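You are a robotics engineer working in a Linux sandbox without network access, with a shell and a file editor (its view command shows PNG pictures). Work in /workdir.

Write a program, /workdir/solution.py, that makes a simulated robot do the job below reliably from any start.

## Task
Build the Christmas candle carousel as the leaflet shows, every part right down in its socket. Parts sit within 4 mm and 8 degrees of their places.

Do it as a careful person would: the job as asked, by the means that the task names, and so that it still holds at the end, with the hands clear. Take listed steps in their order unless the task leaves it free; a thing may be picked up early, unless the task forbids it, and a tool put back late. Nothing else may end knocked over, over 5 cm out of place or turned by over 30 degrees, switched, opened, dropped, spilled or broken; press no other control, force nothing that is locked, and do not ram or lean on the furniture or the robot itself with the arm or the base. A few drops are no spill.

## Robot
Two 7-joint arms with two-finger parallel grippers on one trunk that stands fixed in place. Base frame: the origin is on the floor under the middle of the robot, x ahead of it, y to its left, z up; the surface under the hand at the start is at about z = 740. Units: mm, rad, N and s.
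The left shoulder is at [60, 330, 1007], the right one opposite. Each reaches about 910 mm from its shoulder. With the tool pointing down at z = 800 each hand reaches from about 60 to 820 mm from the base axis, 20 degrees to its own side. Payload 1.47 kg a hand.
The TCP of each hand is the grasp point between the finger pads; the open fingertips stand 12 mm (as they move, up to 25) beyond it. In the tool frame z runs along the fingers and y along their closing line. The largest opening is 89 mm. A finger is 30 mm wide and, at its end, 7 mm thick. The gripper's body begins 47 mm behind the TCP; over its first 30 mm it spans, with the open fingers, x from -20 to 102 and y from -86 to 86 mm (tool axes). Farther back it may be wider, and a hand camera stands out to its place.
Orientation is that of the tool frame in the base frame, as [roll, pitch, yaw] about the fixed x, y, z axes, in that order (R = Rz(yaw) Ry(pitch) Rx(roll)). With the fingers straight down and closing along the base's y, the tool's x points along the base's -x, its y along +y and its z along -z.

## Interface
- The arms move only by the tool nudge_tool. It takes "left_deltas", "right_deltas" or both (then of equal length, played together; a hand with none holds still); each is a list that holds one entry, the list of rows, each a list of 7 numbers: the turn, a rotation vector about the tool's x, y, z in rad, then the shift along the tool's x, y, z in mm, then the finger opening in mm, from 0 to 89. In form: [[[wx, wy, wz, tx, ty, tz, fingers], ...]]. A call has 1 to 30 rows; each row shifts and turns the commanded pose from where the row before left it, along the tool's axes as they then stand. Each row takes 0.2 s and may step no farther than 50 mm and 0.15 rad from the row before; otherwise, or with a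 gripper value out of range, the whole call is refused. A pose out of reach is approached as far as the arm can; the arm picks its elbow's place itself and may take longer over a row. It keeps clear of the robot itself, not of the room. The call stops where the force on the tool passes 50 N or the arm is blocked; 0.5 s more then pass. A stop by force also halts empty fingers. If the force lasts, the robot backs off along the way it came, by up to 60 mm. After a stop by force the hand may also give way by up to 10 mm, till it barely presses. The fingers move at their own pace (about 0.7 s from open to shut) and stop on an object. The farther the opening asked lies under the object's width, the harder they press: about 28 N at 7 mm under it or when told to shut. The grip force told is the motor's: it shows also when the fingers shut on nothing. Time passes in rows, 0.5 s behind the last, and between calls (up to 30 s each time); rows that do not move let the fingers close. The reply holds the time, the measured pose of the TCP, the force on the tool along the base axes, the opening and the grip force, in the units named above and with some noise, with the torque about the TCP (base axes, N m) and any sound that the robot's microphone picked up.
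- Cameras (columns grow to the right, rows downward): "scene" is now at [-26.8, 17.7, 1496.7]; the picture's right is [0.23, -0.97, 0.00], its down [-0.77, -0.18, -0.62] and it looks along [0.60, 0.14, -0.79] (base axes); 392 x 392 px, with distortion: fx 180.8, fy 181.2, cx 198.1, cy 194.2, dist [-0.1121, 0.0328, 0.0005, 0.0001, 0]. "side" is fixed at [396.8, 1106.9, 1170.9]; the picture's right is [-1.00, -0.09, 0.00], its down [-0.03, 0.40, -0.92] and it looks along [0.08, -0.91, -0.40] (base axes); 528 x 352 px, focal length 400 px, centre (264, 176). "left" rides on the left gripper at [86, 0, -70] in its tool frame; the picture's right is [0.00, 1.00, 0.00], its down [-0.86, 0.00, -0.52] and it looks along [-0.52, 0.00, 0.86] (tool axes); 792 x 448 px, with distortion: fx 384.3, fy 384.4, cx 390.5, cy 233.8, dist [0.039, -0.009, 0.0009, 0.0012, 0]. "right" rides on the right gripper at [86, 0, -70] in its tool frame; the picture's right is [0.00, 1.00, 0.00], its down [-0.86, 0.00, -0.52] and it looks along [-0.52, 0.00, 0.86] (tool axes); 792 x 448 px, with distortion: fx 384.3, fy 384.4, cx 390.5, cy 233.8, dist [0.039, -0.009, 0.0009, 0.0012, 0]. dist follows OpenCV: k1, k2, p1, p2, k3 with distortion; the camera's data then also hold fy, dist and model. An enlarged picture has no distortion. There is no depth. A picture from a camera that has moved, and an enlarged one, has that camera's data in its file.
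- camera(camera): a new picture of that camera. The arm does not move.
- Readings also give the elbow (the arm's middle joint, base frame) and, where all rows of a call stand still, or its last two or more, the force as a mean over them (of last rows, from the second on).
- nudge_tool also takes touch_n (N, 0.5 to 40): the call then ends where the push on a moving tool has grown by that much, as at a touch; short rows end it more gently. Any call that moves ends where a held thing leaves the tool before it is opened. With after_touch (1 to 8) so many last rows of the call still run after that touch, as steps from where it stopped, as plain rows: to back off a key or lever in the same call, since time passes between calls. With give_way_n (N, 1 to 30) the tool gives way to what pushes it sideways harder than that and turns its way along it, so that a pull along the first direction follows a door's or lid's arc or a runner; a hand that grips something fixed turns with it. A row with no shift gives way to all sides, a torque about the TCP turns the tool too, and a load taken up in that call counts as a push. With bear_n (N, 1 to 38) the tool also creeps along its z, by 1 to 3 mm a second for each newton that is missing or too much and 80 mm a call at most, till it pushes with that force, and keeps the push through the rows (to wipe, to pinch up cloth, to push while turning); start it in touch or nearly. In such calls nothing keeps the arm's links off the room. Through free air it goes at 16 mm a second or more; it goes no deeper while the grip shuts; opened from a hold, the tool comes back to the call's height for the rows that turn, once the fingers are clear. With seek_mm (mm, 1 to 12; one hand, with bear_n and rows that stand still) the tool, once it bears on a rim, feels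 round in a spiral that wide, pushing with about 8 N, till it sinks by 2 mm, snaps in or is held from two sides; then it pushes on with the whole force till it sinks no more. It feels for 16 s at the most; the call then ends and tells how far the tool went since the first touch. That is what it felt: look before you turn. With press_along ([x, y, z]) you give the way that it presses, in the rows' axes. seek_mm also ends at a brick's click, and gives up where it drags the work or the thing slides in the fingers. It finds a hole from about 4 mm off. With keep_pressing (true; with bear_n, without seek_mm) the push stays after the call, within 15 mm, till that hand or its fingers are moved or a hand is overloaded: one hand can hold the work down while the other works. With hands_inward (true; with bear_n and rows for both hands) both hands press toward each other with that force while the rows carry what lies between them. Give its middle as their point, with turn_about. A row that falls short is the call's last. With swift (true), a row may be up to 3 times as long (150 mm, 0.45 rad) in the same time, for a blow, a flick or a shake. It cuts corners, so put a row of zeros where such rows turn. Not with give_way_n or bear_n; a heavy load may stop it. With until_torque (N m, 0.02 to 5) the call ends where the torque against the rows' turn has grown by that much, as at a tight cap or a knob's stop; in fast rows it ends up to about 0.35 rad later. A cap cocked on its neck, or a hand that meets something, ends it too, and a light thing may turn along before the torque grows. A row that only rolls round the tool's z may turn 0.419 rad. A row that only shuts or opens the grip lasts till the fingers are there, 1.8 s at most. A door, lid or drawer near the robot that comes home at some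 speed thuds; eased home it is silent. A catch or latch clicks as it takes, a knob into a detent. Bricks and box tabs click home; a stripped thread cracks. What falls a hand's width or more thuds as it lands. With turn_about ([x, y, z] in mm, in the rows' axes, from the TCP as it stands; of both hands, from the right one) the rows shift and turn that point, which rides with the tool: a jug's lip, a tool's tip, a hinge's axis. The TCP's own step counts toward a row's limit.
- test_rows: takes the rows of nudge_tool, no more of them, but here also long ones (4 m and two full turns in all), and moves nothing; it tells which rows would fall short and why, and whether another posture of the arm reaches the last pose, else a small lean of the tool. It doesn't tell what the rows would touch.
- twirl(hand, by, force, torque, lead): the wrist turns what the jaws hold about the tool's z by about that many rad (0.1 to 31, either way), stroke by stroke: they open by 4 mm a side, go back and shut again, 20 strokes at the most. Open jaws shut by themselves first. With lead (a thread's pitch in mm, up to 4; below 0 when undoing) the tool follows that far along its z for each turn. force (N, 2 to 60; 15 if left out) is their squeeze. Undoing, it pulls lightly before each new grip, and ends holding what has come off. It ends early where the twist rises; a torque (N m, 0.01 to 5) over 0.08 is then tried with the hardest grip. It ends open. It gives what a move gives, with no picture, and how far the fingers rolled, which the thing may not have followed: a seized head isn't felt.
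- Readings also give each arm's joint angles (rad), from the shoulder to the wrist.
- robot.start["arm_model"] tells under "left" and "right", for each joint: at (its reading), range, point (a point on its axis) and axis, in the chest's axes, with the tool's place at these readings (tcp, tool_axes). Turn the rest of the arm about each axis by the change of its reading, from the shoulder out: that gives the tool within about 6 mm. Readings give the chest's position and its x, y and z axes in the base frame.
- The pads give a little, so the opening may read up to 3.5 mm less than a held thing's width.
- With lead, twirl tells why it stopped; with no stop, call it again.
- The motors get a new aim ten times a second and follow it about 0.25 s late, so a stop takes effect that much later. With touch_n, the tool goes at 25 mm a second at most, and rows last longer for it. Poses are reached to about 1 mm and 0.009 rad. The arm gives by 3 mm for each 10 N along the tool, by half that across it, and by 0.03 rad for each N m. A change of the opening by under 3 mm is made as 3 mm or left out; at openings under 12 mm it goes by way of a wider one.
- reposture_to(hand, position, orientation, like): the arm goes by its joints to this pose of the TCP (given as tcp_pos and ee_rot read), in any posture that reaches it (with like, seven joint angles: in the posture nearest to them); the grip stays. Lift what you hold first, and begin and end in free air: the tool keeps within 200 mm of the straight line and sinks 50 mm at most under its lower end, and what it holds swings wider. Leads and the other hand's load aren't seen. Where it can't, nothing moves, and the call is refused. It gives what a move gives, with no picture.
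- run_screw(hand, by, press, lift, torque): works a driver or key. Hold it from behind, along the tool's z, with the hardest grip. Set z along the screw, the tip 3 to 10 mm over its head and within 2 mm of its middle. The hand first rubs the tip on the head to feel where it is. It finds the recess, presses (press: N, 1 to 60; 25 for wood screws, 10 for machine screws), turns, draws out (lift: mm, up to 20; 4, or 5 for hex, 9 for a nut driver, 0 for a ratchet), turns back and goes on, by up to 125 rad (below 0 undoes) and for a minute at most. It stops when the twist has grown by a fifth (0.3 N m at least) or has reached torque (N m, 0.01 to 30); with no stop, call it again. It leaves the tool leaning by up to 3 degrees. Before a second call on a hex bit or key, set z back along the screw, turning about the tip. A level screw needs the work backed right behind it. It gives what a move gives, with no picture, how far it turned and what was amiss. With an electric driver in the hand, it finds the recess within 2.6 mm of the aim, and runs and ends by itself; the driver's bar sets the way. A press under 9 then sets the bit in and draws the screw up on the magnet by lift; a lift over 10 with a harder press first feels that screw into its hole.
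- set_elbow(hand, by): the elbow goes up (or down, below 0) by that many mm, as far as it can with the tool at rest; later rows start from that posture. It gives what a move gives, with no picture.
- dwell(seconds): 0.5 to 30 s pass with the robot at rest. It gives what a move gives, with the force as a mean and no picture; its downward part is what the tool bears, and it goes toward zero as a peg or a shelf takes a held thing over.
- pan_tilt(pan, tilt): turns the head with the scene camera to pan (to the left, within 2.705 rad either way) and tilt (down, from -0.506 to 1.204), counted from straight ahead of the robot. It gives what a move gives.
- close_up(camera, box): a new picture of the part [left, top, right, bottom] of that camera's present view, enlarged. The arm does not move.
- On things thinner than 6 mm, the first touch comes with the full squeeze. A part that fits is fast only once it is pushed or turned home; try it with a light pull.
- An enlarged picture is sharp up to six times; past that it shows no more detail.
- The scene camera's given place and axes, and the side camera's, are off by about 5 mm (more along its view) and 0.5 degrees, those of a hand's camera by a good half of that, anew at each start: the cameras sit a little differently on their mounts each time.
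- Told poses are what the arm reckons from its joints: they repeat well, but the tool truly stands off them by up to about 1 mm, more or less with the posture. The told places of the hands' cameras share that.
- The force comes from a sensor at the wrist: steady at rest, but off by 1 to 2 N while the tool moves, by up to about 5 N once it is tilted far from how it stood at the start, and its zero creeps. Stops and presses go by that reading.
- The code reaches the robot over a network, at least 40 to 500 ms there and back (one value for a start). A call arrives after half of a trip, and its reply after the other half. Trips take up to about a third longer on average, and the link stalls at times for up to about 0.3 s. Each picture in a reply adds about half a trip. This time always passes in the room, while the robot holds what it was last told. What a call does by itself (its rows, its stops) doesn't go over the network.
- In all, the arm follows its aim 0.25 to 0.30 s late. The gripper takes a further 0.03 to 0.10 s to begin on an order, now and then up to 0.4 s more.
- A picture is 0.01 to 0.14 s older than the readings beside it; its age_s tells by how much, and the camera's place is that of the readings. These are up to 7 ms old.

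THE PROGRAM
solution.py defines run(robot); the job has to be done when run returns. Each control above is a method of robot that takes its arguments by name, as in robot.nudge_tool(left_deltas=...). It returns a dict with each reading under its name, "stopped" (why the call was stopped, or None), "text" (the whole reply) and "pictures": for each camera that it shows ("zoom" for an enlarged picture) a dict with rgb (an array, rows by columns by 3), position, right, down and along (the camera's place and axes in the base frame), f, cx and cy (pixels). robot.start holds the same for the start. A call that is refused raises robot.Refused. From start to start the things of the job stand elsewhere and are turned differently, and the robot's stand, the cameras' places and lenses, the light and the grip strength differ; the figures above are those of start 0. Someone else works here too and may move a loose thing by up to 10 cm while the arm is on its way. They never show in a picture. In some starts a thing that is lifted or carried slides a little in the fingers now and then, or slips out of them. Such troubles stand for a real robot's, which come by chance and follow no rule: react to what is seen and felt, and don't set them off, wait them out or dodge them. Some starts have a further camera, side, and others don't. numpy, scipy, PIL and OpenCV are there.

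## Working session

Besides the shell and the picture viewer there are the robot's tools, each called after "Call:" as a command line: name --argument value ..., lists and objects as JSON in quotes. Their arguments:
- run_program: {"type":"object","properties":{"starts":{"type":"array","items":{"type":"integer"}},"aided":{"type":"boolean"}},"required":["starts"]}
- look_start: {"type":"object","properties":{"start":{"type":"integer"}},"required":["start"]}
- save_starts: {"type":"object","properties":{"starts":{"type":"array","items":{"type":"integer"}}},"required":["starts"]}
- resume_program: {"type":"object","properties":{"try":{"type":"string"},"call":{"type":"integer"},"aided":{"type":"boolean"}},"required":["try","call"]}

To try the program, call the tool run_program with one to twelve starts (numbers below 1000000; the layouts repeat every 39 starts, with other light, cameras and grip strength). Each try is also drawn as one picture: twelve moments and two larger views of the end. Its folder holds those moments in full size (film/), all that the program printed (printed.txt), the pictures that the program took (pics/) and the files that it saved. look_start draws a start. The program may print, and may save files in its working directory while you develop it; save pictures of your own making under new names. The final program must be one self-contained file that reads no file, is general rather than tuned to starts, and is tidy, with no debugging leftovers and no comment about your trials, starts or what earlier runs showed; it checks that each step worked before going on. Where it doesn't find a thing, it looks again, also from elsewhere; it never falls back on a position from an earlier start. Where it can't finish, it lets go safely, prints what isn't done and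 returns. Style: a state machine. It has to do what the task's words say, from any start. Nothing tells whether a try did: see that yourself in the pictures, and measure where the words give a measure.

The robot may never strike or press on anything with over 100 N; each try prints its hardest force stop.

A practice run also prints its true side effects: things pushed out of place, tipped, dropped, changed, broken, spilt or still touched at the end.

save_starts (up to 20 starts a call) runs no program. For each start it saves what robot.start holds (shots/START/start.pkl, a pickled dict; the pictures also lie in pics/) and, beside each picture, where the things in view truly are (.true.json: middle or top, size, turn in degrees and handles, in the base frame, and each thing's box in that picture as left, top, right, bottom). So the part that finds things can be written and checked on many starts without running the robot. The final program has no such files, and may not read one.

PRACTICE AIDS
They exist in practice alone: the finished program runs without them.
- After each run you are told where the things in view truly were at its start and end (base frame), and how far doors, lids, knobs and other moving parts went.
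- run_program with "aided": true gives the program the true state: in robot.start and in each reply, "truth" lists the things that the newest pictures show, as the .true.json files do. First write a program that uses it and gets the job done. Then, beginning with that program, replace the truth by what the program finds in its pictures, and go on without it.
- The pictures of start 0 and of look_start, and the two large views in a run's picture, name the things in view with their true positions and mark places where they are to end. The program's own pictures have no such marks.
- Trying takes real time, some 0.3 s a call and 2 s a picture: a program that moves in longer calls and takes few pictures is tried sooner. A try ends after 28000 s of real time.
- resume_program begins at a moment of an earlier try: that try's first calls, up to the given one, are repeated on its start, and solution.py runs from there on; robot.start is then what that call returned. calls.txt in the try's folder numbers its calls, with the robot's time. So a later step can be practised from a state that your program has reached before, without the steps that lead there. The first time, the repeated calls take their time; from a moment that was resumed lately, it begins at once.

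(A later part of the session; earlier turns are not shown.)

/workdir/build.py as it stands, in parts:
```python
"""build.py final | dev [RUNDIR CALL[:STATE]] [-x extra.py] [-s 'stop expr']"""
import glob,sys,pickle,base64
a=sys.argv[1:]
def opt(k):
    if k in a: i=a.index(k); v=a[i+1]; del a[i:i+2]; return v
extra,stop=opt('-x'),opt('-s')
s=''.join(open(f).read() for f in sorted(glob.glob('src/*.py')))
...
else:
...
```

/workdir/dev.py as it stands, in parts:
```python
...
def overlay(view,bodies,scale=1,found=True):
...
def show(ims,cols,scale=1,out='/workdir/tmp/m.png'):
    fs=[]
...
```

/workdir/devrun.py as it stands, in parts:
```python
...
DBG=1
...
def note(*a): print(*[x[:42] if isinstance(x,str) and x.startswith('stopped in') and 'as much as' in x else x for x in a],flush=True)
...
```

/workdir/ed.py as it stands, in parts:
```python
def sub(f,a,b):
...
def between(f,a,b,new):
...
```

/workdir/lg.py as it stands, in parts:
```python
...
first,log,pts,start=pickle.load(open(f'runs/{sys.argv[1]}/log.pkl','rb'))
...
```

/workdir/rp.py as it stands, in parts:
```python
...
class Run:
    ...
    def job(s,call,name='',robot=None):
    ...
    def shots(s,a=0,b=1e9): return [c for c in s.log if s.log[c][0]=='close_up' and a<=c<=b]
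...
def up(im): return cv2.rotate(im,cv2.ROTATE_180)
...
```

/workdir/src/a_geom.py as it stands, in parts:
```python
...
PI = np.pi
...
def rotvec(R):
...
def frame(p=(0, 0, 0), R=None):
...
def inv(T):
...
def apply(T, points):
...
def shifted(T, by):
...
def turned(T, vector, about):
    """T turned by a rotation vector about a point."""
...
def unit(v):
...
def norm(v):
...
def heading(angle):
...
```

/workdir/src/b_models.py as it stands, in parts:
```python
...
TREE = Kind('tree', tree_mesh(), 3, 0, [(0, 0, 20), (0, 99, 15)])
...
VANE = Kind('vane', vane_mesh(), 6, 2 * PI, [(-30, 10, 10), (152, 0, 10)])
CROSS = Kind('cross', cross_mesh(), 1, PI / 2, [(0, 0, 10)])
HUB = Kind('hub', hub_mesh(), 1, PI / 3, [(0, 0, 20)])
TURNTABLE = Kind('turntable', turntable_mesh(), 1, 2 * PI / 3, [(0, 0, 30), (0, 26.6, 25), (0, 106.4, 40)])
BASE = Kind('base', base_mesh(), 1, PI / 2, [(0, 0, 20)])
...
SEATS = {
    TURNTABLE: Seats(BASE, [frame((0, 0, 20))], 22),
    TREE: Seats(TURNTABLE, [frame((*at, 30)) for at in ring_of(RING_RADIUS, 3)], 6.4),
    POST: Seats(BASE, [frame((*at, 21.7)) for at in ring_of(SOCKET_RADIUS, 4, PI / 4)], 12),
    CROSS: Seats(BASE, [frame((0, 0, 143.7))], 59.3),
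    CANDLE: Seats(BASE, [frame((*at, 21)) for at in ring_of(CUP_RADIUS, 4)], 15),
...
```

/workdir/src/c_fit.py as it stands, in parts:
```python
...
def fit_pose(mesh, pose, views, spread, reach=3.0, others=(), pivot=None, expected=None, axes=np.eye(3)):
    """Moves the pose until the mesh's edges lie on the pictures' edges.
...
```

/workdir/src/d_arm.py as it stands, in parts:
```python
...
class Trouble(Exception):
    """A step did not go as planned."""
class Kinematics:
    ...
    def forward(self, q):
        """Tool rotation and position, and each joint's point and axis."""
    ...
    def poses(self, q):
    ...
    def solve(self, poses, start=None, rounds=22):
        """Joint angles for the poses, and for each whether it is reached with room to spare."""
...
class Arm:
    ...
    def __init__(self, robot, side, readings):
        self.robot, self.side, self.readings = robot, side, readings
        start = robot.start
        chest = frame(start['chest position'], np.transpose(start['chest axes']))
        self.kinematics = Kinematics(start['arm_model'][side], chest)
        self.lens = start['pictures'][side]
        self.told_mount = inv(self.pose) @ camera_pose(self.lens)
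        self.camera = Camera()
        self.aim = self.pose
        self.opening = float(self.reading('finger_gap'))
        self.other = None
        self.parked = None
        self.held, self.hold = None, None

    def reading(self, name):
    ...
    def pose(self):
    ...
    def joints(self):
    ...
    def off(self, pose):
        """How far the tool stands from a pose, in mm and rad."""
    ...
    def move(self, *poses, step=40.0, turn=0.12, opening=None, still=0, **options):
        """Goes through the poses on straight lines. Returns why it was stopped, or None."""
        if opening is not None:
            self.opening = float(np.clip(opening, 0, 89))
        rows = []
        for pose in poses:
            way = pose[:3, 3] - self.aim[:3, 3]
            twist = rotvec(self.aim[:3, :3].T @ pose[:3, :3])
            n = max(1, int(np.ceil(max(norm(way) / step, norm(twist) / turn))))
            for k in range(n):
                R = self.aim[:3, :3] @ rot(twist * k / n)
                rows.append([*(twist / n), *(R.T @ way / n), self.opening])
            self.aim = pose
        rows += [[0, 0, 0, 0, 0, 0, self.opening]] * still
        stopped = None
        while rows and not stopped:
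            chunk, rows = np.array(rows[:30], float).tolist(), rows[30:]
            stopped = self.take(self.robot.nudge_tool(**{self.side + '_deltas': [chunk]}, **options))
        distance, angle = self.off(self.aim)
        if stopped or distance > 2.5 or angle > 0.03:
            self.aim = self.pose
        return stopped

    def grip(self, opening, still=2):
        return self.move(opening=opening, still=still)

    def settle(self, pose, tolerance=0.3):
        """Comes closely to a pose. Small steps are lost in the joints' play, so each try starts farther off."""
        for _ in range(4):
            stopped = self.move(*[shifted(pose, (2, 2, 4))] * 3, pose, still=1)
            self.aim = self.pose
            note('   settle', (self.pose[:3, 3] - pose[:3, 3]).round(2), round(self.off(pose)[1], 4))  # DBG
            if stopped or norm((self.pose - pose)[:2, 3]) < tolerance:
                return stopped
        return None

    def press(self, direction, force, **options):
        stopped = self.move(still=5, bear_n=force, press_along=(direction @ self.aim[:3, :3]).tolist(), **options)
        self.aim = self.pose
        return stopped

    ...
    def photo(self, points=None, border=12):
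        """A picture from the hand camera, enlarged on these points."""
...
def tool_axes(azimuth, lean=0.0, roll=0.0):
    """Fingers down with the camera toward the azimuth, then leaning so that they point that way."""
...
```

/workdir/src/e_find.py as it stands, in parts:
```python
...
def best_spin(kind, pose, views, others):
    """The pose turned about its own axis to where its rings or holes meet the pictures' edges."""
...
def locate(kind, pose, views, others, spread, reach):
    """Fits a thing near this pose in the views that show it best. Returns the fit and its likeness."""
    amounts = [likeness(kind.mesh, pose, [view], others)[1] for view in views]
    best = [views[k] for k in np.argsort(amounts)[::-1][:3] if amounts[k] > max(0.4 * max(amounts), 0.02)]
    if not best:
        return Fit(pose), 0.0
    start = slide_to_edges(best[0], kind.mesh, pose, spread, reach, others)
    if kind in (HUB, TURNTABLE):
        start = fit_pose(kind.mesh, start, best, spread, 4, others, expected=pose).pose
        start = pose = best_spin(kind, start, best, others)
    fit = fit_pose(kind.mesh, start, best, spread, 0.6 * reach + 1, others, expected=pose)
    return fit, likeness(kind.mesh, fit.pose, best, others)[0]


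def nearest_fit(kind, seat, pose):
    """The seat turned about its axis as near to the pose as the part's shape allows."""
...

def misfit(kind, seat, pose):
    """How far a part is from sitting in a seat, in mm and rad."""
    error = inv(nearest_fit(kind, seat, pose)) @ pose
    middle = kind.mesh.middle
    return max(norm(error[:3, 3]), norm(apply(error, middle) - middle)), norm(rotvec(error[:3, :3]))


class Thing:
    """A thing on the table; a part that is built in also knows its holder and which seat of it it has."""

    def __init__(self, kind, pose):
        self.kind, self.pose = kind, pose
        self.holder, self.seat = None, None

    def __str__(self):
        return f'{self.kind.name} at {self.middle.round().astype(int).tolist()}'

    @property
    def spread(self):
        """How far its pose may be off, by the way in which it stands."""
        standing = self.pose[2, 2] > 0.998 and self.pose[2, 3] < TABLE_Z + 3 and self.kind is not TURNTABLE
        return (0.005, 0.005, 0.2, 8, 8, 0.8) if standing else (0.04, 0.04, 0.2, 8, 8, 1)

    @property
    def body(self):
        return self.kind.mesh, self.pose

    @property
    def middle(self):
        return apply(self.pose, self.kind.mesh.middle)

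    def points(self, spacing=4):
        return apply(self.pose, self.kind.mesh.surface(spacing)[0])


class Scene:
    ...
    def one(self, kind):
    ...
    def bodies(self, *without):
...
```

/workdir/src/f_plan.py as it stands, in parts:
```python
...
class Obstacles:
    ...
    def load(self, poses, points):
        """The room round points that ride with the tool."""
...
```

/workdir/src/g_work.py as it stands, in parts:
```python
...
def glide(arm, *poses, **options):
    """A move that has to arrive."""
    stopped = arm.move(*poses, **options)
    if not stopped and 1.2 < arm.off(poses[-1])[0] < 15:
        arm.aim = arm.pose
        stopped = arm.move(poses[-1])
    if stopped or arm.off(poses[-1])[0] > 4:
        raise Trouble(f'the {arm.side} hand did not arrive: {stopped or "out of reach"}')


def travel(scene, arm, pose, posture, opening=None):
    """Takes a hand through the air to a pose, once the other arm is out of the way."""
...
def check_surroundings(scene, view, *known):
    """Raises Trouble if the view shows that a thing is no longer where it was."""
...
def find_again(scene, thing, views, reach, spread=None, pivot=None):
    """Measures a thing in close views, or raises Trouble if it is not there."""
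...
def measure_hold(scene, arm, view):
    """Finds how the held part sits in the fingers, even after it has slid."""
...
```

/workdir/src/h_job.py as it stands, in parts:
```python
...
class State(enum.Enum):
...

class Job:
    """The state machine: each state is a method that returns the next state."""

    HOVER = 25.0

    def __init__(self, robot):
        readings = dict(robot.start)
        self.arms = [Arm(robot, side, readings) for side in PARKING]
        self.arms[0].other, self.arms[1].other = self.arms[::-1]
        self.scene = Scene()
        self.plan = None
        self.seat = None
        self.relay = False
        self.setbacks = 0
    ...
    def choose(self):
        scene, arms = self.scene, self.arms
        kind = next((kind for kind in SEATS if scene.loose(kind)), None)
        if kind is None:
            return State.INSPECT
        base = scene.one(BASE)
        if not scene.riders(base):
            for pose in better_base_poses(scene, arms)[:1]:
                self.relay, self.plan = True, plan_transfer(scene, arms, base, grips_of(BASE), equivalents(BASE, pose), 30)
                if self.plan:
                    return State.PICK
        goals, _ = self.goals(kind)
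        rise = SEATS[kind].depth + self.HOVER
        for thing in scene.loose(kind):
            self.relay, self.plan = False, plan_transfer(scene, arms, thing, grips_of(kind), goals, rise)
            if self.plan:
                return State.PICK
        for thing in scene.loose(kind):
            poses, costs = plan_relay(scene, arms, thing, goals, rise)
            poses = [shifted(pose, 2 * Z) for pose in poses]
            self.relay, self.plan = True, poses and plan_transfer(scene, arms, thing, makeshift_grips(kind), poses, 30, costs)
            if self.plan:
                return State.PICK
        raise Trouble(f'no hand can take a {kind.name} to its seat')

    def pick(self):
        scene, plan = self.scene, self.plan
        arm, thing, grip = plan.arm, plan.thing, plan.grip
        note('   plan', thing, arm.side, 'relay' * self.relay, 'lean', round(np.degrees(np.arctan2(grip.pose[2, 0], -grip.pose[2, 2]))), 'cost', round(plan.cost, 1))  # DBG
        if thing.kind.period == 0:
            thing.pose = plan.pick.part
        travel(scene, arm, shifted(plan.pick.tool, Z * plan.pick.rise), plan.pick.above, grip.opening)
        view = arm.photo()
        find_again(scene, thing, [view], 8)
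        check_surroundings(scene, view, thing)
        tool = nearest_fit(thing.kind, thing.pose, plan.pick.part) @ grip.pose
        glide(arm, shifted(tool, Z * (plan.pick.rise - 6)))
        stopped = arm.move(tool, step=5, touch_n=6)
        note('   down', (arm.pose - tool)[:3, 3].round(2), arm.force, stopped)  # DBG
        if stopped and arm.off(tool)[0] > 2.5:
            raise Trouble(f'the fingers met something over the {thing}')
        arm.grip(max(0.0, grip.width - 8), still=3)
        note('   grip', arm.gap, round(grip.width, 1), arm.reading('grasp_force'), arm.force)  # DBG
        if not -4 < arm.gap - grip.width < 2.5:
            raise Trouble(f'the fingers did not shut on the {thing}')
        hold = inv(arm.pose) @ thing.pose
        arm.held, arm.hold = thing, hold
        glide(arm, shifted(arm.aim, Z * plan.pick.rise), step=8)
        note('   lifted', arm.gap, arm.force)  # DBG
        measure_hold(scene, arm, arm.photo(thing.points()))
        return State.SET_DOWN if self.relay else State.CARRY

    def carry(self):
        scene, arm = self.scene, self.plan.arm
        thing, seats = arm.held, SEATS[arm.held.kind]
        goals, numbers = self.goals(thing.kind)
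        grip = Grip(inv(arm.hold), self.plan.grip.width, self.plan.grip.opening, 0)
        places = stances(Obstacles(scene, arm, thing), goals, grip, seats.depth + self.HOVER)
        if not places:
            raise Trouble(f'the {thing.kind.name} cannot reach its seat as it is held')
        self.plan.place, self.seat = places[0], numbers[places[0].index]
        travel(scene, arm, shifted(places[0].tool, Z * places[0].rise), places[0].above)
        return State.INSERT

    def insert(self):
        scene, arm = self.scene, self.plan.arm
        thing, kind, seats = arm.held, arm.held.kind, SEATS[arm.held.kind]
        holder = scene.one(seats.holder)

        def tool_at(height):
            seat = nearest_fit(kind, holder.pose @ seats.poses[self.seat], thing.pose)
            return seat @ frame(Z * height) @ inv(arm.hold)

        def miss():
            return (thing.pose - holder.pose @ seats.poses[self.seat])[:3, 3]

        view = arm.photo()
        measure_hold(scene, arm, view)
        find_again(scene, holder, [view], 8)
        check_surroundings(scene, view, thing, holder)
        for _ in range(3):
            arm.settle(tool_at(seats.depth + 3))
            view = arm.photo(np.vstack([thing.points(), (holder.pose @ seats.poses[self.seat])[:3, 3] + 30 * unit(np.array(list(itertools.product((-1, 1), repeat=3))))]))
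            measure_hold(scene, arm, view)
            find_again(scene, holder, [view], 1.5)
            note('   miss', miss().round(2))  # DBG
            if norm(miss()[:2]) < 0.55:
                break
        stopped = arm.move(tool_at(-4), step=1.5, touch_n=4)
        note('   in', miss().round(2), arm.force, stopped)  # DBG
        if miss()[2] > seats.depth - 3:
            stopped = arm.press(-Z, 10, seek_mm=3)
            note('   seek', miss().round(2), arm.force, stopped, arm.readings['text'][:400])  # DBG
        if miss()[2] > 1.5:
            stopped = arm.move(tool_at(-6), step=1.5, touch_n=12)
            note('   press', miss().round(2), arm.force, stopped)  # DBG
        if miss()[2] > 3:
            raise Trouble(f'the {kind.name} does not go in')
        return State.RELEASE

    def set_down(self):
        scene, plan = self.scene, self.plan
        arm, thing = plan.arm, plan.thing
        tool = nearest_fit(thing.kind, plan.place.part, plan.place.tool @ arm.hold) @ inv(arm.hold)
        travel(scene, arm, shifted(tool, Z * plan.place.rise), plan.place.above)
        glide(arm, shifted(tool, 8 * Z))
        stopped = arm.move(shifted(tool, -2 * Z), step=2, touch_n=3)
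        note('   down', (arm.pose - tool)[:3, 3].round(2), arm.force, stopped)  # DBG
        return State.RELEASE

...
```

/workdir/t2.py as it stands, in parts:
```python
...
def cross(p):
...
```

```bash
cd /workdir; cat > x3.py <<'EOF'
def exp(self):
    a=self.arms[0]; S=self.scene; out=[]; rnd=np.random.default_rng(1)
    T=frame((580,170,1000),tool_axes(-0.6)); travel(S,a,T,a.kinematics.solve([T])[0][0],8)
    def go(tag,*P,**k):
        a.move(*P,**k); out.append((tag,a.aim.copy(),a.pose,a.joints,np.array(a.reading('elbow')),a.readings['time_s']))
    a.move(T,still=2); T=a.aim
    for i in range(24): go('rand',shifted(T,rnd.normal(size=3)*4))
    for i in range(6): go('off',shifted(T,(2,2,4))); go('same',T)
    for i in range(6): go('same1',*[shifted(T,(2,2,4))]*3,T,still=1)
    for i in range(6): go('same5',*[shifted(T,(2,2,4))]*3,T,still=8)
    for i in range(6): go('big',*[shifted(T,(6,6,8))]*3,T)
    for i in range(6): go('up',*[shifted(T,(0,0,8))]*3,T)
    for i in range(6): go('upslow',*[shifted(T,(0,0,8))]*3,T,step=1.5)
    for i in range(6): go('uptouch',*[shifted(T,(0,0,8))]*3,T,touch_n=5)
    for i in range(30): go('z',shifted(T,-Z*0.4*(i+1)))
    go('back',T)
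    for i in range(16): go('x',shifted(T,X*0.25*(i+1)))
    for i in range(16): go('-x',shifted(T,X*0.25*(15-i)))
    for i in range(16): go('y',shifted(T,Y*0.25*(i+1)))
    for i in range(16): go('-y',shifted(T,Y*0.25*(15-i)))
    pickle.dump((T,out),open('exp.pkl','wb')); return State.DONE
Job.choose=exp
EOF
python build.py dev 011_start0 28:CH -x x3.py
```

```text
resume (28, 'CHOOSE')
1882 lines
```

Call:
resume_program --try "011_start0" --call 28

```text
start 0: the program ran to its end; ended at 317 s after 171 calls; force stops 0; side effects: none; picture: runs/014_start0/film.png
truly, at the start (base frame, mm): carousel base middle [559.0, 158.0, 761.0], turned -78.0 degrees; carousel post middle [654.0, 509.0, 814.0], turned -74.0 degrees; small red candle middle [608.0, 496.0, 783.0], turned -74.0 degrees; carousel post middle [666.0, 464.0, 814.0], turned -74.0 degrees; small red candle middle [620.0, 452.0, 783.0], turned -74.0 degrees; carousel post middle [678.0, 420.0, 814.0], turned -74.0 degrees; small red candle middle [632.0, 407.0, 783.0], turned -74.0 degrees; carousel post middle [691.0, 376.0, 814.0], turned -74.0 degrees; small red candle middle [645.0, 363.0, 783.0], turned -74.0 degrees; carousel turntable middle [481.0, 387.0, 832.0], turned 96.0 degrees; little fir tree middle [354.0, -141.0, 769.0], turned -85.0 degrees; little fir tree middle [401.0, 76.0, 769.0], turned -96.0 degrees; little fir tree middle [377.0, -52.0, 769.0], turned 57.0 degrees; carousel cross middle [445.0, 568.0, 746.0], turned -48.0 degrees; carousel hub middle [429.0, -289.0, 750.0], turned 32.0 degrees; carousel vane middle [417.0, -169.0, 746.0], turned 73.0 degrees
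truly, at the end (base frame, mm): carousel base middle [559.0, 158.0, 761.0], turned -78.0 degrees; carousel post middle [654.0, 509.0, 814.0], turned -74.0 degrees; small red candle middle [608.0, 496.0, 783.0], turned -74.0 degrees; carousel post middle [666.0, 464.0, 814.0], turned -74.0 degrees; small red candle middle [620.0, 452.0, 783.0], turned -74.0 degrees; carousel post middle [678.0, 420.0, 814.0], turned -74.0 degrees; small red candle middle [632.0, 407.0, 783.0], turned -74.0 degrees; carousel post middle [691.0, 376.0, 814.0], turned -74.0 degrees; small red candle middle [645.0, 363.0, 783.0], turned -74.0 degrees; carousel turntable middle [481.0, 387.0, 832.0], turned 96.0 degrees; little fir tree middle [354.0, -141.0, 769.0], turned -85.0 degrees; little fir tree middle [401.0, 76.0, 769.0], turned -96.0 degrees; little fir tree middle [377.0, -52.0, 769.0], turned 57.0 degrees; carousel cross middle [445.0, 568.0, 746.0], turned -48.0 degrees; carousel hub middle [429.0, -289.0, 750.0], turned 32.0 degrees; carousel vane middle [417.0, -169.0, 746.0], turned 73.0 degrees
[28] CHOOSE t=76 real=0
   travel right 9 [ 0.18 -0.   -0.12 -0.   -0.07  0.    0.09] [0.91 0.01]
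   travel left 8 [-0.12  0.    0.13 -0.   -0.04  0.    0.02] [0.62 0.01]
```

```bash
cd /workdir; cat > t20.py <<'EOF'
from dev import *
T,out=pickle.load(open('runs/014_start0/exp.pkl','rb'))
for tag in dict.fromkeys(o[0] for o in out):
    E=np.array([np.r_[(o[2]-o[1])[:3,3],1000*rotvec(o[2][:3,:3]@o[1][:3,:3].T)] for o in out if o[0]==tag])
    print(tag,'mean',E.mean(0),'sd',E.std(0))
    if tag in('same','z','x','-x','y','-y','up'):
        for k in range(3): print('    ',' '.join(f'{v:.1f}' for v in E[:,k]))
EOF
python t20.py
```

```text
rand mean [-0.2  -0.79 -0.17  5.36 -0.45 -4.26] sd [0.33 0.46 0.34 0.77 1.02 1.45]
off mean [-0.23 -0.97 -0.3   5.31  0.8  -4.01] sd [0.18 0.15 0.36 0.19 1.04 0.  ]
same mean [ 0.02 -0.73 -0.28  5.74 -1.52 -4.01] sd [0.13 0.09 0.2  0.   0.   0.  ]
     0.2 0.2 -0.1 -0.1 0.0 -0.1
     -0.7 -0.7 -0.7 -0.9 -0.8 -0.6
     -0.1 -0.4 0.0 -0.3 -0.6 -0.3
same1 mean [-0.03 -1.1  -0.27  5.74 -1.52 -4.01] sd [0.18 0.18 0.29 0.   0.   0.  ]
same5 mean [ 0.   -0.88 -0.35  4.09 -0.39 -4.  ] sd [0.06 0.24 0.17 0.   0.   0.  ]
big mean [ 0.02 -0.68 -0.07  5.93 -1.24 -2.01] sd [0.15 0.16 0.28 0.42 0.61 0.  ]
up mean [ 0.   -0.87 -0.47  4.93  0.25 -3.34] sd [0.15 0.07 0.3  0.62 1.08 0.94]
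     0.0 -0.1 -0.2 -0.1 0.2 0.2
     -0.8 -0.9 -0.8 -0.8 -0.9 -1.0
     -1.1 -0.3 -0.3 -0.5 -0.2 -0.4
upslow mean [ 0.17 -1.1  -0.43  4.85  0.71 -4.01] sd [0.12 0.28 0.21 0.53 0.78 0.  ]
uptouch mean [-0.02 -0.65 -0.3   5.4   0.34 -3.01] sd [0.16 0.29 0.06 0.24 1.31 1.  ]
z mean [ 0.16 -0.67 -0.27  4.2  -0.46 -4.  ] sd [0.11 0.15 0.31 0.41 0.28 0.  ]
     0.1 0.2 0.1 0.0 0.0 0.2 0.2 0.2 0.0 0.0 0.1 0.0 0.0 0.2 0.1 0.2 0.1 0.1 0.3 0.3 0.1 0.1 0.1 0.4 0.4 0.2 0.2 0.2 0.3 0.3
     -0.7 -0.7 -0.7 -0.7 -0.8 -0.7 -0.7 -0.7 -0.8 -0.8 -0.7 -0.7 -0.7 -0.5 -0.5 -0.8 -0.8 -0.8 -0.6 -0.5 -0.6 -0.6 -0.5 -0.3 -0.3 -0.9 -0.9 -0.9 -0.6 -0.6
     -0.7 -0.3 0.1 -0.6 -0.1 -0.7 -0.3 0.1 -0.5 -0.1 -0.7 -0.4 0.0 -0.6 -0.2 -0.6 -0.3 0.1 -0.5 0.0 -0.5 -0.1 0.3 -0.6 -0.1 -0.7 -0.2 0.2 -0.3 0.2
back mean [ 0.   -0.5   0.    5.74 -1.52 -4.01] sd [0. 0. 0. 0. 0. 0.]
x mean [-0.49 -1.23 -0.14  4.09 -0.39 -3.88] sd [0.33 0.33 0.15 0.   0.   0.48]
     -0.0 -0.3 -0.5 -0.8 0.2 -0.1 -0.4 -0.6 -0.9 -0.2 -0.5 -0.8 -0.8 -0.9 -0.5 -0.8
     -1.5 -1.4 -1.4 -1.4 -0.9 -0.9 -0.9 -0.9 -0.9 -0.9 -1.0 -1.0 -1.9 -1.8 -1.4 -1.4
     -0.2 -0.2 -0.2 -0.2 0.0 0.0 0.0 0.0 0.0 0.0 0.0 0.0 -0.4 -0.4 -0.3 -0.3
-x mean [-0.28 -1.34 -0.22  4.3  -0.53 -3.88] sd [0.33 0.26 0.11 0.55 0.37 0.48]
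     -0.5 -0.3 -0.0 -0.7 -0.5 -0.2 0.0 -0.9 -0.6 -0.4 -0.1 0.1 -0.5 -0.1 0.0 0.3
     -1.4 -1.4 -1.4 -1.8 -1.7 -1.8 -1.7 -1.0 -1.1 -1.1 -1.1 -1.1 -1.3 -1.2 -1.2 -1.2
     -0.4 -0.4 -0.4 0.0 -0.2 -0.2 -0.2 -0.1 -0.2 -0.1 -0.2 -0.2 -0.3 -0.2 -0.2 -0.2
y mean [ 0.09 -1.34 -0.28  4.09 -0.39 -3.75] sd [0.26 0.39 0.06 0.   0.   0.66]
     0.3 0.0 0.0 0.0 0.0 0.0 -0.2 -0.2 -0.2 -0.2 -0.2 0.5 0.4 0.4 0.4 0.4
     -1.4 -0.6 -0.9 -1.2 -1.4 -1.7 -0.8 -1.2 -1.4 -1.7 -1.9 -0.8 -1.2 -1.4 -1.7 -1.9
     -0.2 -0.4 -0.3 -0.3 -0.3 -0.3 -0.4 -0.3 -0.3 -0.3 -0.3 -0.2 -0.2 -0.2 -0.3 -0.2
-y mean [ 0.14 -1.16 -0.18  4.09 -0.39 -4.  ] sd [0.24 0.39 0.11 0.   0.   0.  ]
     0.4 0.4 0.4 0.4 0.4 -0.2 -0.2 -0.2 -0.2 -0.2 0.2 0.2 0.2 0.2 0.2 0.3
     -1.7 -1.4 -1.2 -0.9 -0.7 -1.9 -1.6 -1.3 -1.1 -0.8 -1.6 -1.2 -0.9 -0.7 -0.4 -1.3
     -0.2 -0.2 -0.2 -0.2 -0.2 -0.3 -0.2 -0.3 -0.3 -0.3 0.0 0.0 -0.1 0.0 0.0 -0.3
```

```bash
cd /workdir
python - <<'EOF'
from ed import *
between('d_arm.py',"        distance, angle = self.off(self.aim)","    def grip","""        distance, angle = self.off(self.aim)
        if stopped or distance > 3 or angle > 0.025:
            self.aim = frame(self.pose[:3, 3], (self.pose if angle > 0.025 else self.aim)[:3, :3])
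        return stopped

    def shift(self, by, **options):
        return self.move(shifted(self.aim, by), **options)

""")
between('d_arm.py',"    def settle(","    def press(",'''    def settle(self, pose, point=(0, 0, 0), tolerance=0.3):
        """Brings a point of the tool frame closely to where it lies at this pose.

        The joints stick on small steps, so each correction is made by way of a hop.
        """
        goal = apply(pose, point)
        hop = 4 * Z + 2 * unit(np.cross(Z, goal - self.kinematics.shoulder))
        for attempt in range(7):
            here, askew = apply(self.pose, point), self.off(pose)[1] > 0.012
            miss = goal - here
            if norm(miss[:2]) < tolerance * (1 + 0.15 * attempt) and abs(miss[2]) < 1 and not askew:
                break
            aim = turned(self.aim, askew * rotvec(pose[:3, :3] @ self.pose[:3, :3].T), here)
            aim = shifted(aim, miss * (0.7 if norm(miss) < 1 else 1))
            stopped = self.move(shifted(aim, hop), shifted(aim, hop), aim, step=12)
            if stopped:
                raise Trouble(f'the {self.side} hand was stopped: {stopped}')
        note('   settle', attempt, miss.round(2), round(self.off(pose)[1], 4))  # DBG

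''')
sub('d_arm.py',"""        self.aim = self.pose
        return stopped

    def reposture""","""        self.aim = frame(self.pose[:3, 3], self.aim[:3, :3])
        return stopped

    def reposture""")
sub('g_work.py',"""    if not stopped and 1.2 < arm.off(poses[-1])[0] < 15:
        arm.aim = arm.pose
""","""    if not stopped and 1.5 < arm.off(poses[-1])[0] < 15:
        arm.aim = frame(arm.pose[:3, 3], arm.aim[:3, :3])
""")
sub('e_find.py',"""    if kind in (HUB, TURNTABLE):
        start = fit_pose(kind.mesh, start, best, spread, 4, others, expected=pose).pose
        start = pose = best_spin(kind, start, best, others)
""","""    if kind in (HUB, TURNTABLE):
        starts = [start]
        if kind is TURNTABLE:
            starts += [turned(T, tilt * heading(k * PI / 3), apply(T, 12 * Z))
                       for T, tilt in ((pose, 0.07), (start, 0.04)) for k in range(6)]
        fits = [fit_pose(kind.mesh, T, best, spread, 4, others, expected=pose) for T in starts]
        start = pose = best_spin(kind, max(fits, key=lambda fit: fit.share).pose, best, others)
""")
between('e_find.py',"def misfit(","class Thing",'''def misfit(kind, seat, pose):
    """How far a part is from sitting in a seat, in mm and rad."""
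    error = inv(nearest_fit(kind, seat, pose)) @ pose
    return norm(error[:3, 3]), norm(rotvec(error[:3, :3]))


''')
sub('h_job.py',"""        glide(arm, shifted(tool, Z * (plan.pick.rise - 6)))
        stopped = arm.move(tool, step=5, touch_n=6)
""","""        arm.settle(shifted(tool, Z * (plan.pick.rise - 6)), tolerance=0.5)
        stopped = arm.shift(Z * (tool - arm.pose)[2, 3], step=5, touch_n=6)
""")
between('h_job.py',"    def insert(self):","    def set_down",'''    def insert(self):
        scene, arm = self.scene, self.plan.arm
        thing, kind, seats = arm.held, arm.held.kind, SEATS[arm.held.kind]
        holder, turntable = scene.one(seats.holder), scene.one(TURNTABLE)
        views = []
        hover = arm.aim
        for side in (-30, 30) if kind in (CROSS, HUB) else (0,):
            side and glide(arm, hover @ frame(side * Y))
            views.append(arm.photo())
        measure_hold(scene, arm, views[-1])
        find_again(scene, holder, views, 8)
        if kind is CROSS:
            find_again(scene, turntable, views, 8)
        check_surroundings(scene, views[-1], thing, holder)
        if kind is CROSS:
            top = apply(turntable.pose, (0, 0, SHAFT_TOP))
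            self.enter(lambda: frame(top - 15 * turntable.pose[:3, 2], holder.pose[:3, :3]), 15, None, turntable.pose[:3, 2], 0)
            seat = nearest_fit(kind, holder.pose @ seats.poses[0], thing.pose)
            stopped = arm.shift(seat[:3, 3] + (seats.depth + 8) * Z - thing.pose[:3, 3], step=4, touch_n=6)
            note('   centre', arm.force, stopped)  # DBG
        self.enter(lambda: holder.pose @ seats.poses[self.seat], seats.depth, None if kind is HUB else holder, Z, 4)
        return State.RELEASE

    def enter(self, seat, depth, holder, axis, extra):
        scene, arm = self.scene, self.plan.arm
        thing, kind = arm.held, arm.held.kind
        tip = -depth * Z if kind is VANE else 0 * Z

        def miss():
            return apply(thing.pose, tip) - apply(seat(), tip)

        for attempt in range(3):
            for _ in range(3):
                tool = shifted(nearest_fit(kind, seat(), thing.pose), axis * (depth + 3)) @ inv(arm.hold)
                arm.settle(tool, apply(arm.hold, tip), 0.2 if kind is VANE else 0.4)
                if not holder:
                    break
                view = arm.photo(np.vstack([thing.points(), seat()[:3, 3] + 30 * unit(np.array(list(itertools.product((-1, 1), repeat=3))))]))
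                measure_hold(scene, arm, view)
                find_again(scene, holder, [view], 1.5)
                note('   miss', miss().round(2))  # DBG
                if norm(miss()[:2]) < (0.3 if kind is VANE else 0.6):
                    break
            stopped = arm.shift(-axis * (miss()[2] + extra), step=1.5, touch_n=4)
            note('   in', miss().round(2), arm.force, stopped)  # DBG
            if miss()[2] < depth - 3.5:
                break
            arm.photo()  # DBG
            arm.shift(4 * Z)
        else:
            raise Trouble(f'the {kind.name} does not find its seat')
        if miss()[2] > 1.5 and extra:
            stopped = arm.shift(-axis * (miss()[2] + 6), step=1.5, touch_n=12)
            note('   press', miss().round(2), arm.force, stopped)  # DBG
        if miss()[2] > 3:
            raise Trouble(f'the {kind.name} does not go in')

''')
sub('b_models.py',"[frame((0, 0, 143.7))], 59.3)","[frame((0, 0, 143.7))], 12)")
sub('b_models.py',"BLADE = ","SHAFT_TOP = 185.0\nBLADE = ")
sub('h_job.py',"        rise = SEATS[kind].depth + self.HOVER\n","        rise = hover_height(kind)\n")
sub('h_job.py',"goals, grip, seats.depth + self.HOVER)","goals, grip, hover_height(thing.kind))")
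sub('h_job.py',"""    HOVER = 25.0

""","")
sub('h_job.py',"class Job:",'''def hover_height(kind):
    """How far over its seat a part is brought before it is lined up; the cross has the shaft to clear."""
    return 80.0 if kind is CROSS else SEATS[kind].depth + 25.0


class Job:''')
EOF
python build.py dev 011_start0 37
```

```text
resume (37, 'INSERT')
1899 lines
```

Call:
resume_program --try "011_start0" --call 37

```text
start 0: the program ran to its end; ended at 210 s after 46 calls; force stops 0; side effects: none; picture: runs/015_start0/film.png
truly, at the start (base frame, mm): carousel base middle [559.0, 158.0, 761.0], turned -78.0 degrees; carousel post middle [654.0, 509.0, 814.0], turned -74.0 degrees; small red candle middle [608.0, 496.0, 783.0], turned -74.0 degrees; carousel post middle [666.0, 464.0, 814.0], turned -74.0 degrees; small red candle middle [620.0, 452.0, 783.0], turned -74.0 degrees; carousel post middle [678.0, 420.0, 814.0], turned -74.0 degrees; small red candle middle [632.0, 407.0, 783.0], turned -74.0 degrees; carousel post middle [691.0, 376.0, 814.0], turned -74.0 degrees; small red candle middle [645.0, 363.0, 783.0], turned -74.0 degrees; carousel turntable middle [481.0, 387.0, 832.0], turned 96.0 degrees; little fir tree middle [354.0, -141.0, 769.0], turned -85.0 degrees; little fir tree middle [401.0, 76.0, 769.0], turned -96.0 degrees; little fir tree middle [377.0, -52.0, 769.0], turned 57.0 degrees; carousel cross middle [445.0, 568.0, 746.0], turned -48.0 degrees; carousel hub middle [429.0, -289.0, 750.0], turned 32.0 degrees; carousel vane middle [417.0, -169.0, 746.0], turned 73.0 degrees
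truly, at the end (base frame, mm): carousel base middle [559.0, 158.0, 761.0], turned -78.0 degrees; carousel post middle [654.0, 509.0, 814.0], turned -74.0 degrees; small red candle middle [608.0, 496.0, 783.0], turned -74.0 degrees; carousel post middle [666.0, 464.0, 814.0], turned -74.0 degrees; small red candle middle [620.0, 452.0, 783.0], turned -74.0 degrees; carousel post middle [678.0, 420.0, 814.0], turned -74.0 degrees; small red candle middle [632.0, 407.0, 783.0], turned -74.0 degrees; carousel post middle [691.0, 376.0, 814.0], turned -74.0 degrees; small red candle middle [645.0, 363.0, 783.0], turned -74.0 degrees; carousel turntable middle [563.0, 159.0, 852.0], turned 69.0 degrees; little fir tree middle [354.0, -141.0, 769.0], turned -85.0 degrees; little fir tree middle [586.0, 178.0, 818.0], turned -17.0 degrees; little fir tree middle [567.0, 129.0, 819.0], turned 30.0 degrees; carousel cross middle [445.0, 568.0, 746.0], turned -48.0 degrees; carousel hub middle [429.0, -289.0, 750.0], turned 32.0 degrees; carousel vane middle [417.0, -169.0, 746.0], turned 73.0 degrees
 y -0.51 0.08 0.91 0.88 478
[53] CARRY t=150 real=29
   travel left 8 [-0.24  0.02  0.3  -0.01 -0.16  0.04  0.1 ] [0.93 0.  ]
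[54] INSERT t=154 real=32
   hold [ 0.87 -0.41  0.55] [-0.1 -2.7  0.2] y -0.41 -0.24 0.7 0.83 219
   found turntable at [559, 159, 852] [-0.39  1.56 -0.97] [ 0.3 -0.2  0.1] z 758.89 0.86 0.97 535
   around candle at [633, 408, 783] 0.5 0.03
   settle 4 [-0.4   0.36 -0.3 ] 0.0044
   hold [ 0.99  0.16 -0.04] [-0.1 -2.8  0. ] y 0.16 -0.02 0.75 0.78 333
   found turntable at [559, 160, 851] [ 0.01 -0.14 -0.36] [-0.2  0.   0. ] z 758.53 0.82 0.95 359
   miss [0.04 0.08 9.88]
   in [ 0.02 -0.42 -0.12] [ 0.  -0.9  0.6] stopped in row 10 (left hand): the force o
[61] RELEASE t=167 real=47
   found turntable at [559, 160, 851] [ 0.45 -1.61  0.5 ] [-0.2 -0.2 -0.1] z 759.03 0.65 0.94 603
   found tree at [566, 128, 818] [ 0.6  -1.77 -0.74] [-0.9 -0.6 -3.3] z 787.55 0.74 0.87 175
   seated tree 2 [ 0.7   0.24 -1.48] [-0.1  2.1  0. ]
[64] CHOOSE t=170 real=50
[64] PICK t=170 real=51
   plan tree at [402, 75, 769] left  lean -20 cost 2.1
   travel left 11 [-0.29  0.01  0.31  0.01 -0.11 -0.    0.08] [1.07 0.01]
   found tree at [402, 75, 769] [-2.99  2.62 -1.27] [0.  0.1 4.7] z 738.18 0.86 0.96 190
   settle 1 [-0.3  -0.01  0.17] 0.0084
   down [ 0.2   0.11 -0.47] [-0.4 -0.6  0.3] None
   grip 23.6 23.0 27.7 [-0.3 -0.5  0. ]
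   lifted 23.6 [-0.3 -0.6 -0.3]
   hold [-0.62 -0.58  0.31] [-0.2  0.3 -0. ] y -0.58 -0.26 0.89 0.89 457
[72] CARRY t=186 real=63
   travel left 19 [-0.01 -0.    0.02  0.01 -0.01 -0.01  0.  ] [0.98 0.01]
[73] INSERT t=193 real=70
   hold [-0.14  0.13  0.74] [ 0.   0.3 -0.1] y 0.13 -0.16 0.96 0.89 224
   found turntable at [559, 159, 852] [-0.88 -0.43 -0.  ] [2.5 0.8 0.1] z 759.03 0.84 0.94 519
   around tree at [566, 124, 815] 0.61 0.12
   settle 4 [ 0.08 -0.22 -0.21] 0.0058
   hold [ 0.11  0.03 -0.66] [-0.1  0.1 -0.1] y 0.03 -0.1 0.92 0.93 321
   found turntable at [559, 154, 851] [ 0.02  0.18 -0.23] [ 0.2 -0.2 -0.1] z 758.8 0.81 0.95 366
   miss [ 0.31  0.34 10.28]
   in [ 1.21 -0.16  0.58] [-0.8 -1.   0.3] stopped in row 10 (left hand): the force o
[80] RELEASE t=206 real=87
   found turntable at [559, 154, 851] [1.57 0.87 1.01] [ 0.  -1.3 -2.6] z 759.81 0.66 0.89 574
   found tree at [583, 176, 820] [ 3.08  2.18 -1.31] [-1.9  1.8 -2.1] z 789.04 0.67 0.81 175
   seated tree None [ 3.27 -0.03 -2.43] [ 0.8  4.  -0. ]
RELEASE: the tree at [587, 179, 819] does not sit right
[83] RECOVER t=209 real=91
[83] GIVE_UP t=209 real=91
```

```bash
cd /workdir; cat > t18.py <<'EOF'
from rp import *
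R=Run('011_start0','015_start0'); print(R.shots(50))
ims=[]
J=R.job(53,'CARRY'); h=J.arms[0].hold
for c in R.shots(53,61):
    v=R.view(c); ims.append(up(overlay(v,[(TREE.mesh,v.tool@h)]))); print(v.gap,v.tool[:3,3])
J=R.job(64,'CHO'); v=R.view(64); ims.append(up(overlay(v,J.scene.bodies())))
show([i[:,150:650] for i in ims],4,1)
EOF
python t18.py && python lg.py 015_start0 52 61
```

```text
[53, 55, 60, 64, 66, 72, 74, 79, 83]
24.0 [379.6 -55.7 825.7]
22.8 [567.2 120.4 863.3]
22.8 [566.8 121.7 841.9]
52 nudge_tool {'left_deltas': (6, [0.0, 0.0, 0.0, -15.39, 0.09, -42.29], 14.992824630732986)} | [379.6, -55.7, 825.7] [-3.14, 0.351, -0.957] F [-0.4, -0.5, 0.0] [0.07, -0.04, -0.03] 24.0 22.2 None
53 close_up {'camera': 'left', 'box': [190, 225, 579, 445]} | None None F None None None None None
54 nudge_tool {'left_deltas': (8, [0.15, -0.01, 0.38, -86.47, -239.28, -8.73], 14.992824630732986)} | [567.2, 120.4, 863.3] [-3.129, 0.365, -1.365] F [-0.3, -0.4, 0.1] [0.05, -0.01, -0.01] 22.8 25.0 None
55 close_up {'camera': 'left', 'box': [0, 0, 792, 448]} | None None F None None None None None
56 nudge_tool {'left_deltas': (4, [0.01, 0.04, -0.0, 5.68, 0.9, 21.05], 14.992824630732986)} | [566.0, 122.4, 842.0] [-3.128, 0.319, -1.365] F [-0.3, -0.6, 0.0] [0.1, -0.02, 0.01] 22.8 24.2 None
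57 nudge_tool {'left_deltas': (3, [0.0, 0.0, 0.0, 0.36, -0.24, 0.18], 14.992824630732986)} | [566.5, 121.4, 841.9] [-3.128, 0.32, -1.363] F [-0.4, -0.6, -0.2] [0.09, -0.03, -0.01] 22.8 24.6 None
58 nudge_tool {'left_deltas': (3, [0.0, 0.0, 0.0, -0.35, -0.05, 0.34], 14.992824630732986)} | [566.0, 122.6, 841.6] [-3.127, 0.319, -1.365] F [-0.3, -0.8, 0.2] [0.11, -0.02, -0.01] 22.8 24.7 None
59 nudge_tool {'left_deltas': (3, [0.0, 0.0, 0.0, 0.4, -0.19, -0.13], 14.992824630732986)} | [566.8, 121.7, 841.9] [-3.127, 0.319, -1.363] F [-0.3, -0.8, 0.2] [0.11, -0.03, -0.01] 22.8 24.8 None
60 close_up {'camera': 'left', 'box': [131, 152, 646, 443]} | None None F None None None None None
61 nudge_tool {'left_deltas': (10, [0.0, 0.0, 0.0, 4.33, 0.22, 13.18], 14.992824630732986), 'touch_n': 4} | [566.8, 121.2, 831.9] [-3.128, 0.319, -1.365] F [0.0, -0.9, 0.6] [0.04, -0.02, -0.01] 22.8 25.1 stopped in row 10 (left hand): the force on the tool changed by as much as was asked; the commanded pose now lies on the row's line, as far along as the tool got
```

View /workdir/tmp/m.png

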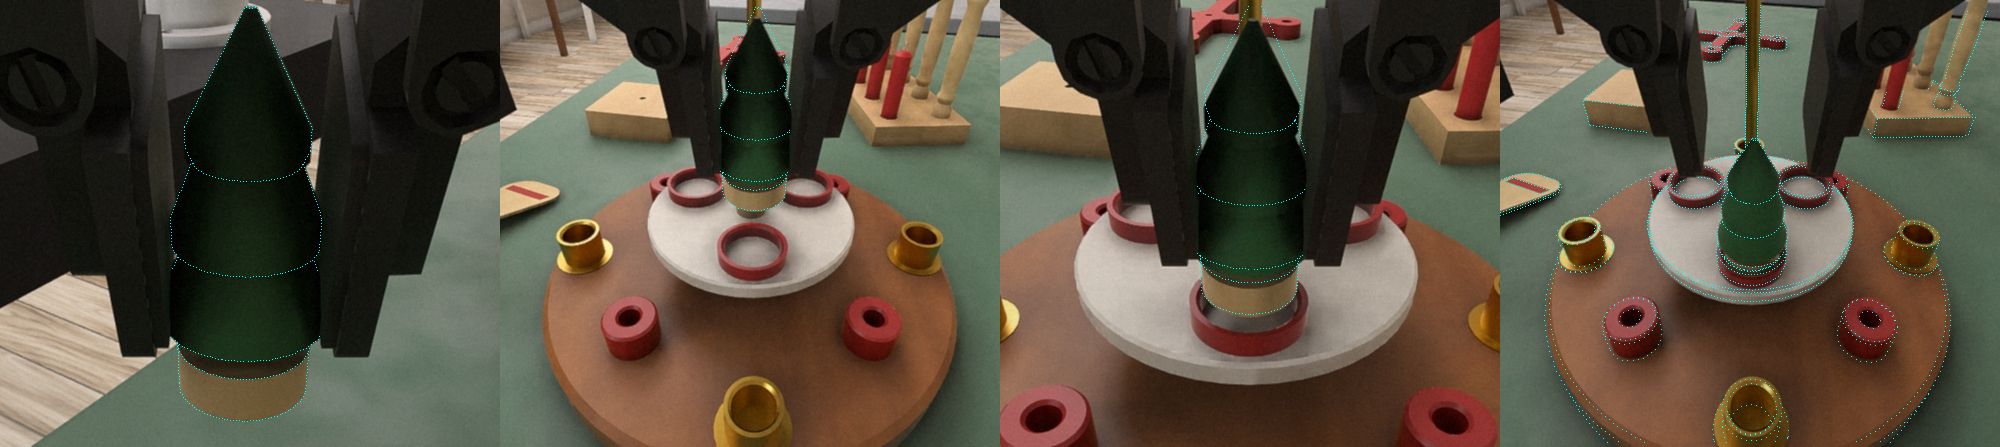

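```bash
cd /workdir; cat > t20.py <<'EOF'
from dev import *
T,out=pickle.load(open('runs/014_start0/exp.pkl','rb'))
r=unit((T[:3,3]-[60,330,0])*[1,1,0]); t=np.cross(Z,r); B=np.array([r,t,Z])
rows=[]
for a,b in zip(out,out[1:]):
    if b[0] in('rand','off','same','back'): rows.append(np.r_[B@(b[1]-a[2])[:3,3]+B@[0,-.9,-.25],B@((b[2]-b[1])[:3,3]-[0,-.9,-.25])])
rows=np.array(rows)
for k in (1,0,2):
    print('rtz'[k],' '.join(f'{x[k]:.1f}:{x[3+k]:.1f}' for x in rows[np.argsort(rows[:,k])]))
for tag in ('y','-y','x','z'):
    print(tag,' '.join(f"{(B@(o[1]-T)[:3,3])[2 if tag=='z' else 0 if tag=='x' else 1]:.2f}>{(B@((o[2]-T)[:3,3]-[0,-.9,-.25]))[2 if tag=='z' else 0 if tag=='x' else 1]:.1f}" for o in out if o[0]==tag))
EOF
python t20.py
```

```text
t -15.4:0.5 -12.0:0.4 -4.2:-0.9 -2.9:-0.2 -2.6:0.2 -2.6:0.3 -2.5:0.7 -2.5:0.2 -2.4:0.3 -2.3:0.1 -2.3:-0.5 -2.2:-0.0 -2.1:0.6 -2.0:0.2 -1.6:-0.7 -1.4:0.6 -1.4:-0.2 -1.0:0.3 -0.8:-0.6 -0.4:0.4 0.4:-0.0 1.6:0.2 1.9:-0.2 1.9:0.5 2.2:0.1 2.2:-0.0 2.3:-0.3 2.4:0.1 2.5:-0.2 3.9:-0.1 4.0:-0.4 4.3:-0.6 6.4:0.2 6.5:-0.3 6.7:0.3 10.2:0.3
r -7.1:-0.1 -5.4:0.0 -5.0:-0.3 -4.8:0.2 -4.7:-0.3 -4.7:-0.1 -3.6:-0.5 -3.1:-0.0 -2.0:0.1 -1.5:0.4 -1.2:-0.2 -1.2:0.1 -1.2:-0.2 -1.2:-0.0 -1.1:-0.1 -0.9:-0.6 -0.8:0.1 -0.6:-0.7 -0.2:-0.1 0.2:-0.2 0.4:-0.7 1.1:-0.5 1.2:-0.1 1.2:-0.1 1.4:-0.1 1.4:-0.2 1.5:-0.2 1.9:-0.4 2.4:-0.5 3.3:-0.3 4.1:-0.1 4.8:0.4 5.4:0.1 6.1:-0.1 8.7:-0.2 11.4:-0.4
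z -5.4:0.1 -4.5:0.1 -4.5:0.4 -4.4:0.0 -4.2:-0.0 -4.2:0.5 -4.0:-0.4 -3.9:-0.1 -3.5:-0.0 -3.5:0.2 -3.5:0.3 -3.5:-0.0 -2.7:0.1 -2.7:-0.0 -2.1:0.1 -0.8:-0.0 -0.7:0.4 0.3:0.5 0.3:0.1 0.6:0.4 0.7:-0.4 1.4:0.3 2.0:-0.2 2.1:-0.9 3.3:0.2 3.8:-0.5 3.9:-0.1 4.0:-0.0 4.1:-0.5 4.2:0.1 4.4:0.2 4.4:0.7 5.0:0.0 5.1:0.5 5.7:-0.5 11.5:0.2
y 0.24>-0.2 0.48>0.8 0.72>0.7 0.96>0.7 1.19>0.7 1.43>0.7 1.67>1.7 1.91>1.6 2.15>1.6 2.39>1.6 2.63>1.6 2.87>3.1 3.11>3.0 3.35>3.0 3.58>3.0 3.82>3.0
-y 3.58>3.0 3.35>3.0 3.11>3.0 2.87>3.0 2.63>3.0 2.39>1.4 2.15>1.5 1.91>1.5 1.67>1.5 1.43>1.5 1.19>0.6 0.96>0.7 0.72>0.7 0.48>0.7 0.24>0.7 0.00>-0.3
x 0.24>0.4 0.48>0.3 0.72>0.3 0.96>0.3 1.19>1.4 1.43>1.3 1.67>1.3 1.91>1.3 2.15>1.3 2.39>2.2 2.63>2.1 2.87>2.1 3.11>2.7 3.35>2.7 3.58>3.3 3.82>3.2
z -0.40>-0.9 -0.80>-0.9 -1.20>-0.9 -1.60>-2.0 -2.00>-1.9 -2.40>-2.9 -2.80>-2.9 -3.20>-2.9 -3.60>-3.9 -4.00>-3.9 -4.40>-4.9 -4.80>-5.0 -5.20>-5.0 -5.60>-6.0 -6.00>-6.0 -6.40>-6.8 -6.80>-6.9 -7.20>-6.9 -7.60>-7.9 -8.00>-7.8 -8.40>-8.6 -8.80>-8.6 -9.20>-8.6 -9.60>-10.0 -10.00>-9.9 -10.40>-10.9 -10.80>-10.8 -11.20>-10.8 -11.60>-11.6 -12.00>-11.5
```

```bash
cd /workdir; cat > x3.py <<'EOF'
def exp(self):
    a=self.arms[0]; S=self.scene; out=[]; B=S.one(BASE)
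    T=frame((570,160,860),tool_axes(-0.6)); travel(S,a,T,a.kinematics.solve([T])[0][0],40)
    a.move(a.aim,still=2); T=a.aim
    v=a.photo(); B.pose=locate(BASE,B.pose,[v],[],B.spread,8)[0].pose; P=B.pose
    pts=apply(P,[(-40,-40,30),(40,40,30),(40,-40,30),(-40,40,30)])
    v0=None
    for d in [0,.3,.6,.9,1.2,1.5,1.8,1.5,1.2,.9,.6,.3,0]:
        a.move(shifted(T,Y*d)); v=a.photo(pts)
        f=fit_pose(BASE.mesh,P,[v],(1e-4,1e-4,1e-4,3,3,1e-2),1.5)
        print(d,'told',(a.pose-T)[:3,3],'base',(f.pose-P)[:3,3],round(f.share,2),np.degrees(a.joints).round(2))
    goal=shifted(a.pose,(0.5,-0.4,0))
    for g in [(0.5,-0.4),(0,0),(-0.5,0.3),(0.3,0.3),(-.3,-.6)]:
        goal=T[:3,3]+[*g,0]; o=[]
        for k in range(3):
            miss=(goal-a.pose[:3,3])*[1,1,0]; w=a.kinematics.forward(a.joints[None])[2][0,5]; r=a.pose[:3,3]-w
            d=miss-Z*(miss@r)/r[2]; a.move(turned(a.aim,np.cross(r,d)/(r@r),w)); o.append((goal-a.pose[:3,3])[:2].round(2).tolist())
        print(g,o)
    return State.DONE
Job.choose=exp
EOF
python build.py dev 011_start0 28:CH -x x3.py
```

```text
resume (28, 'CHOOSE')
1920 lines
```

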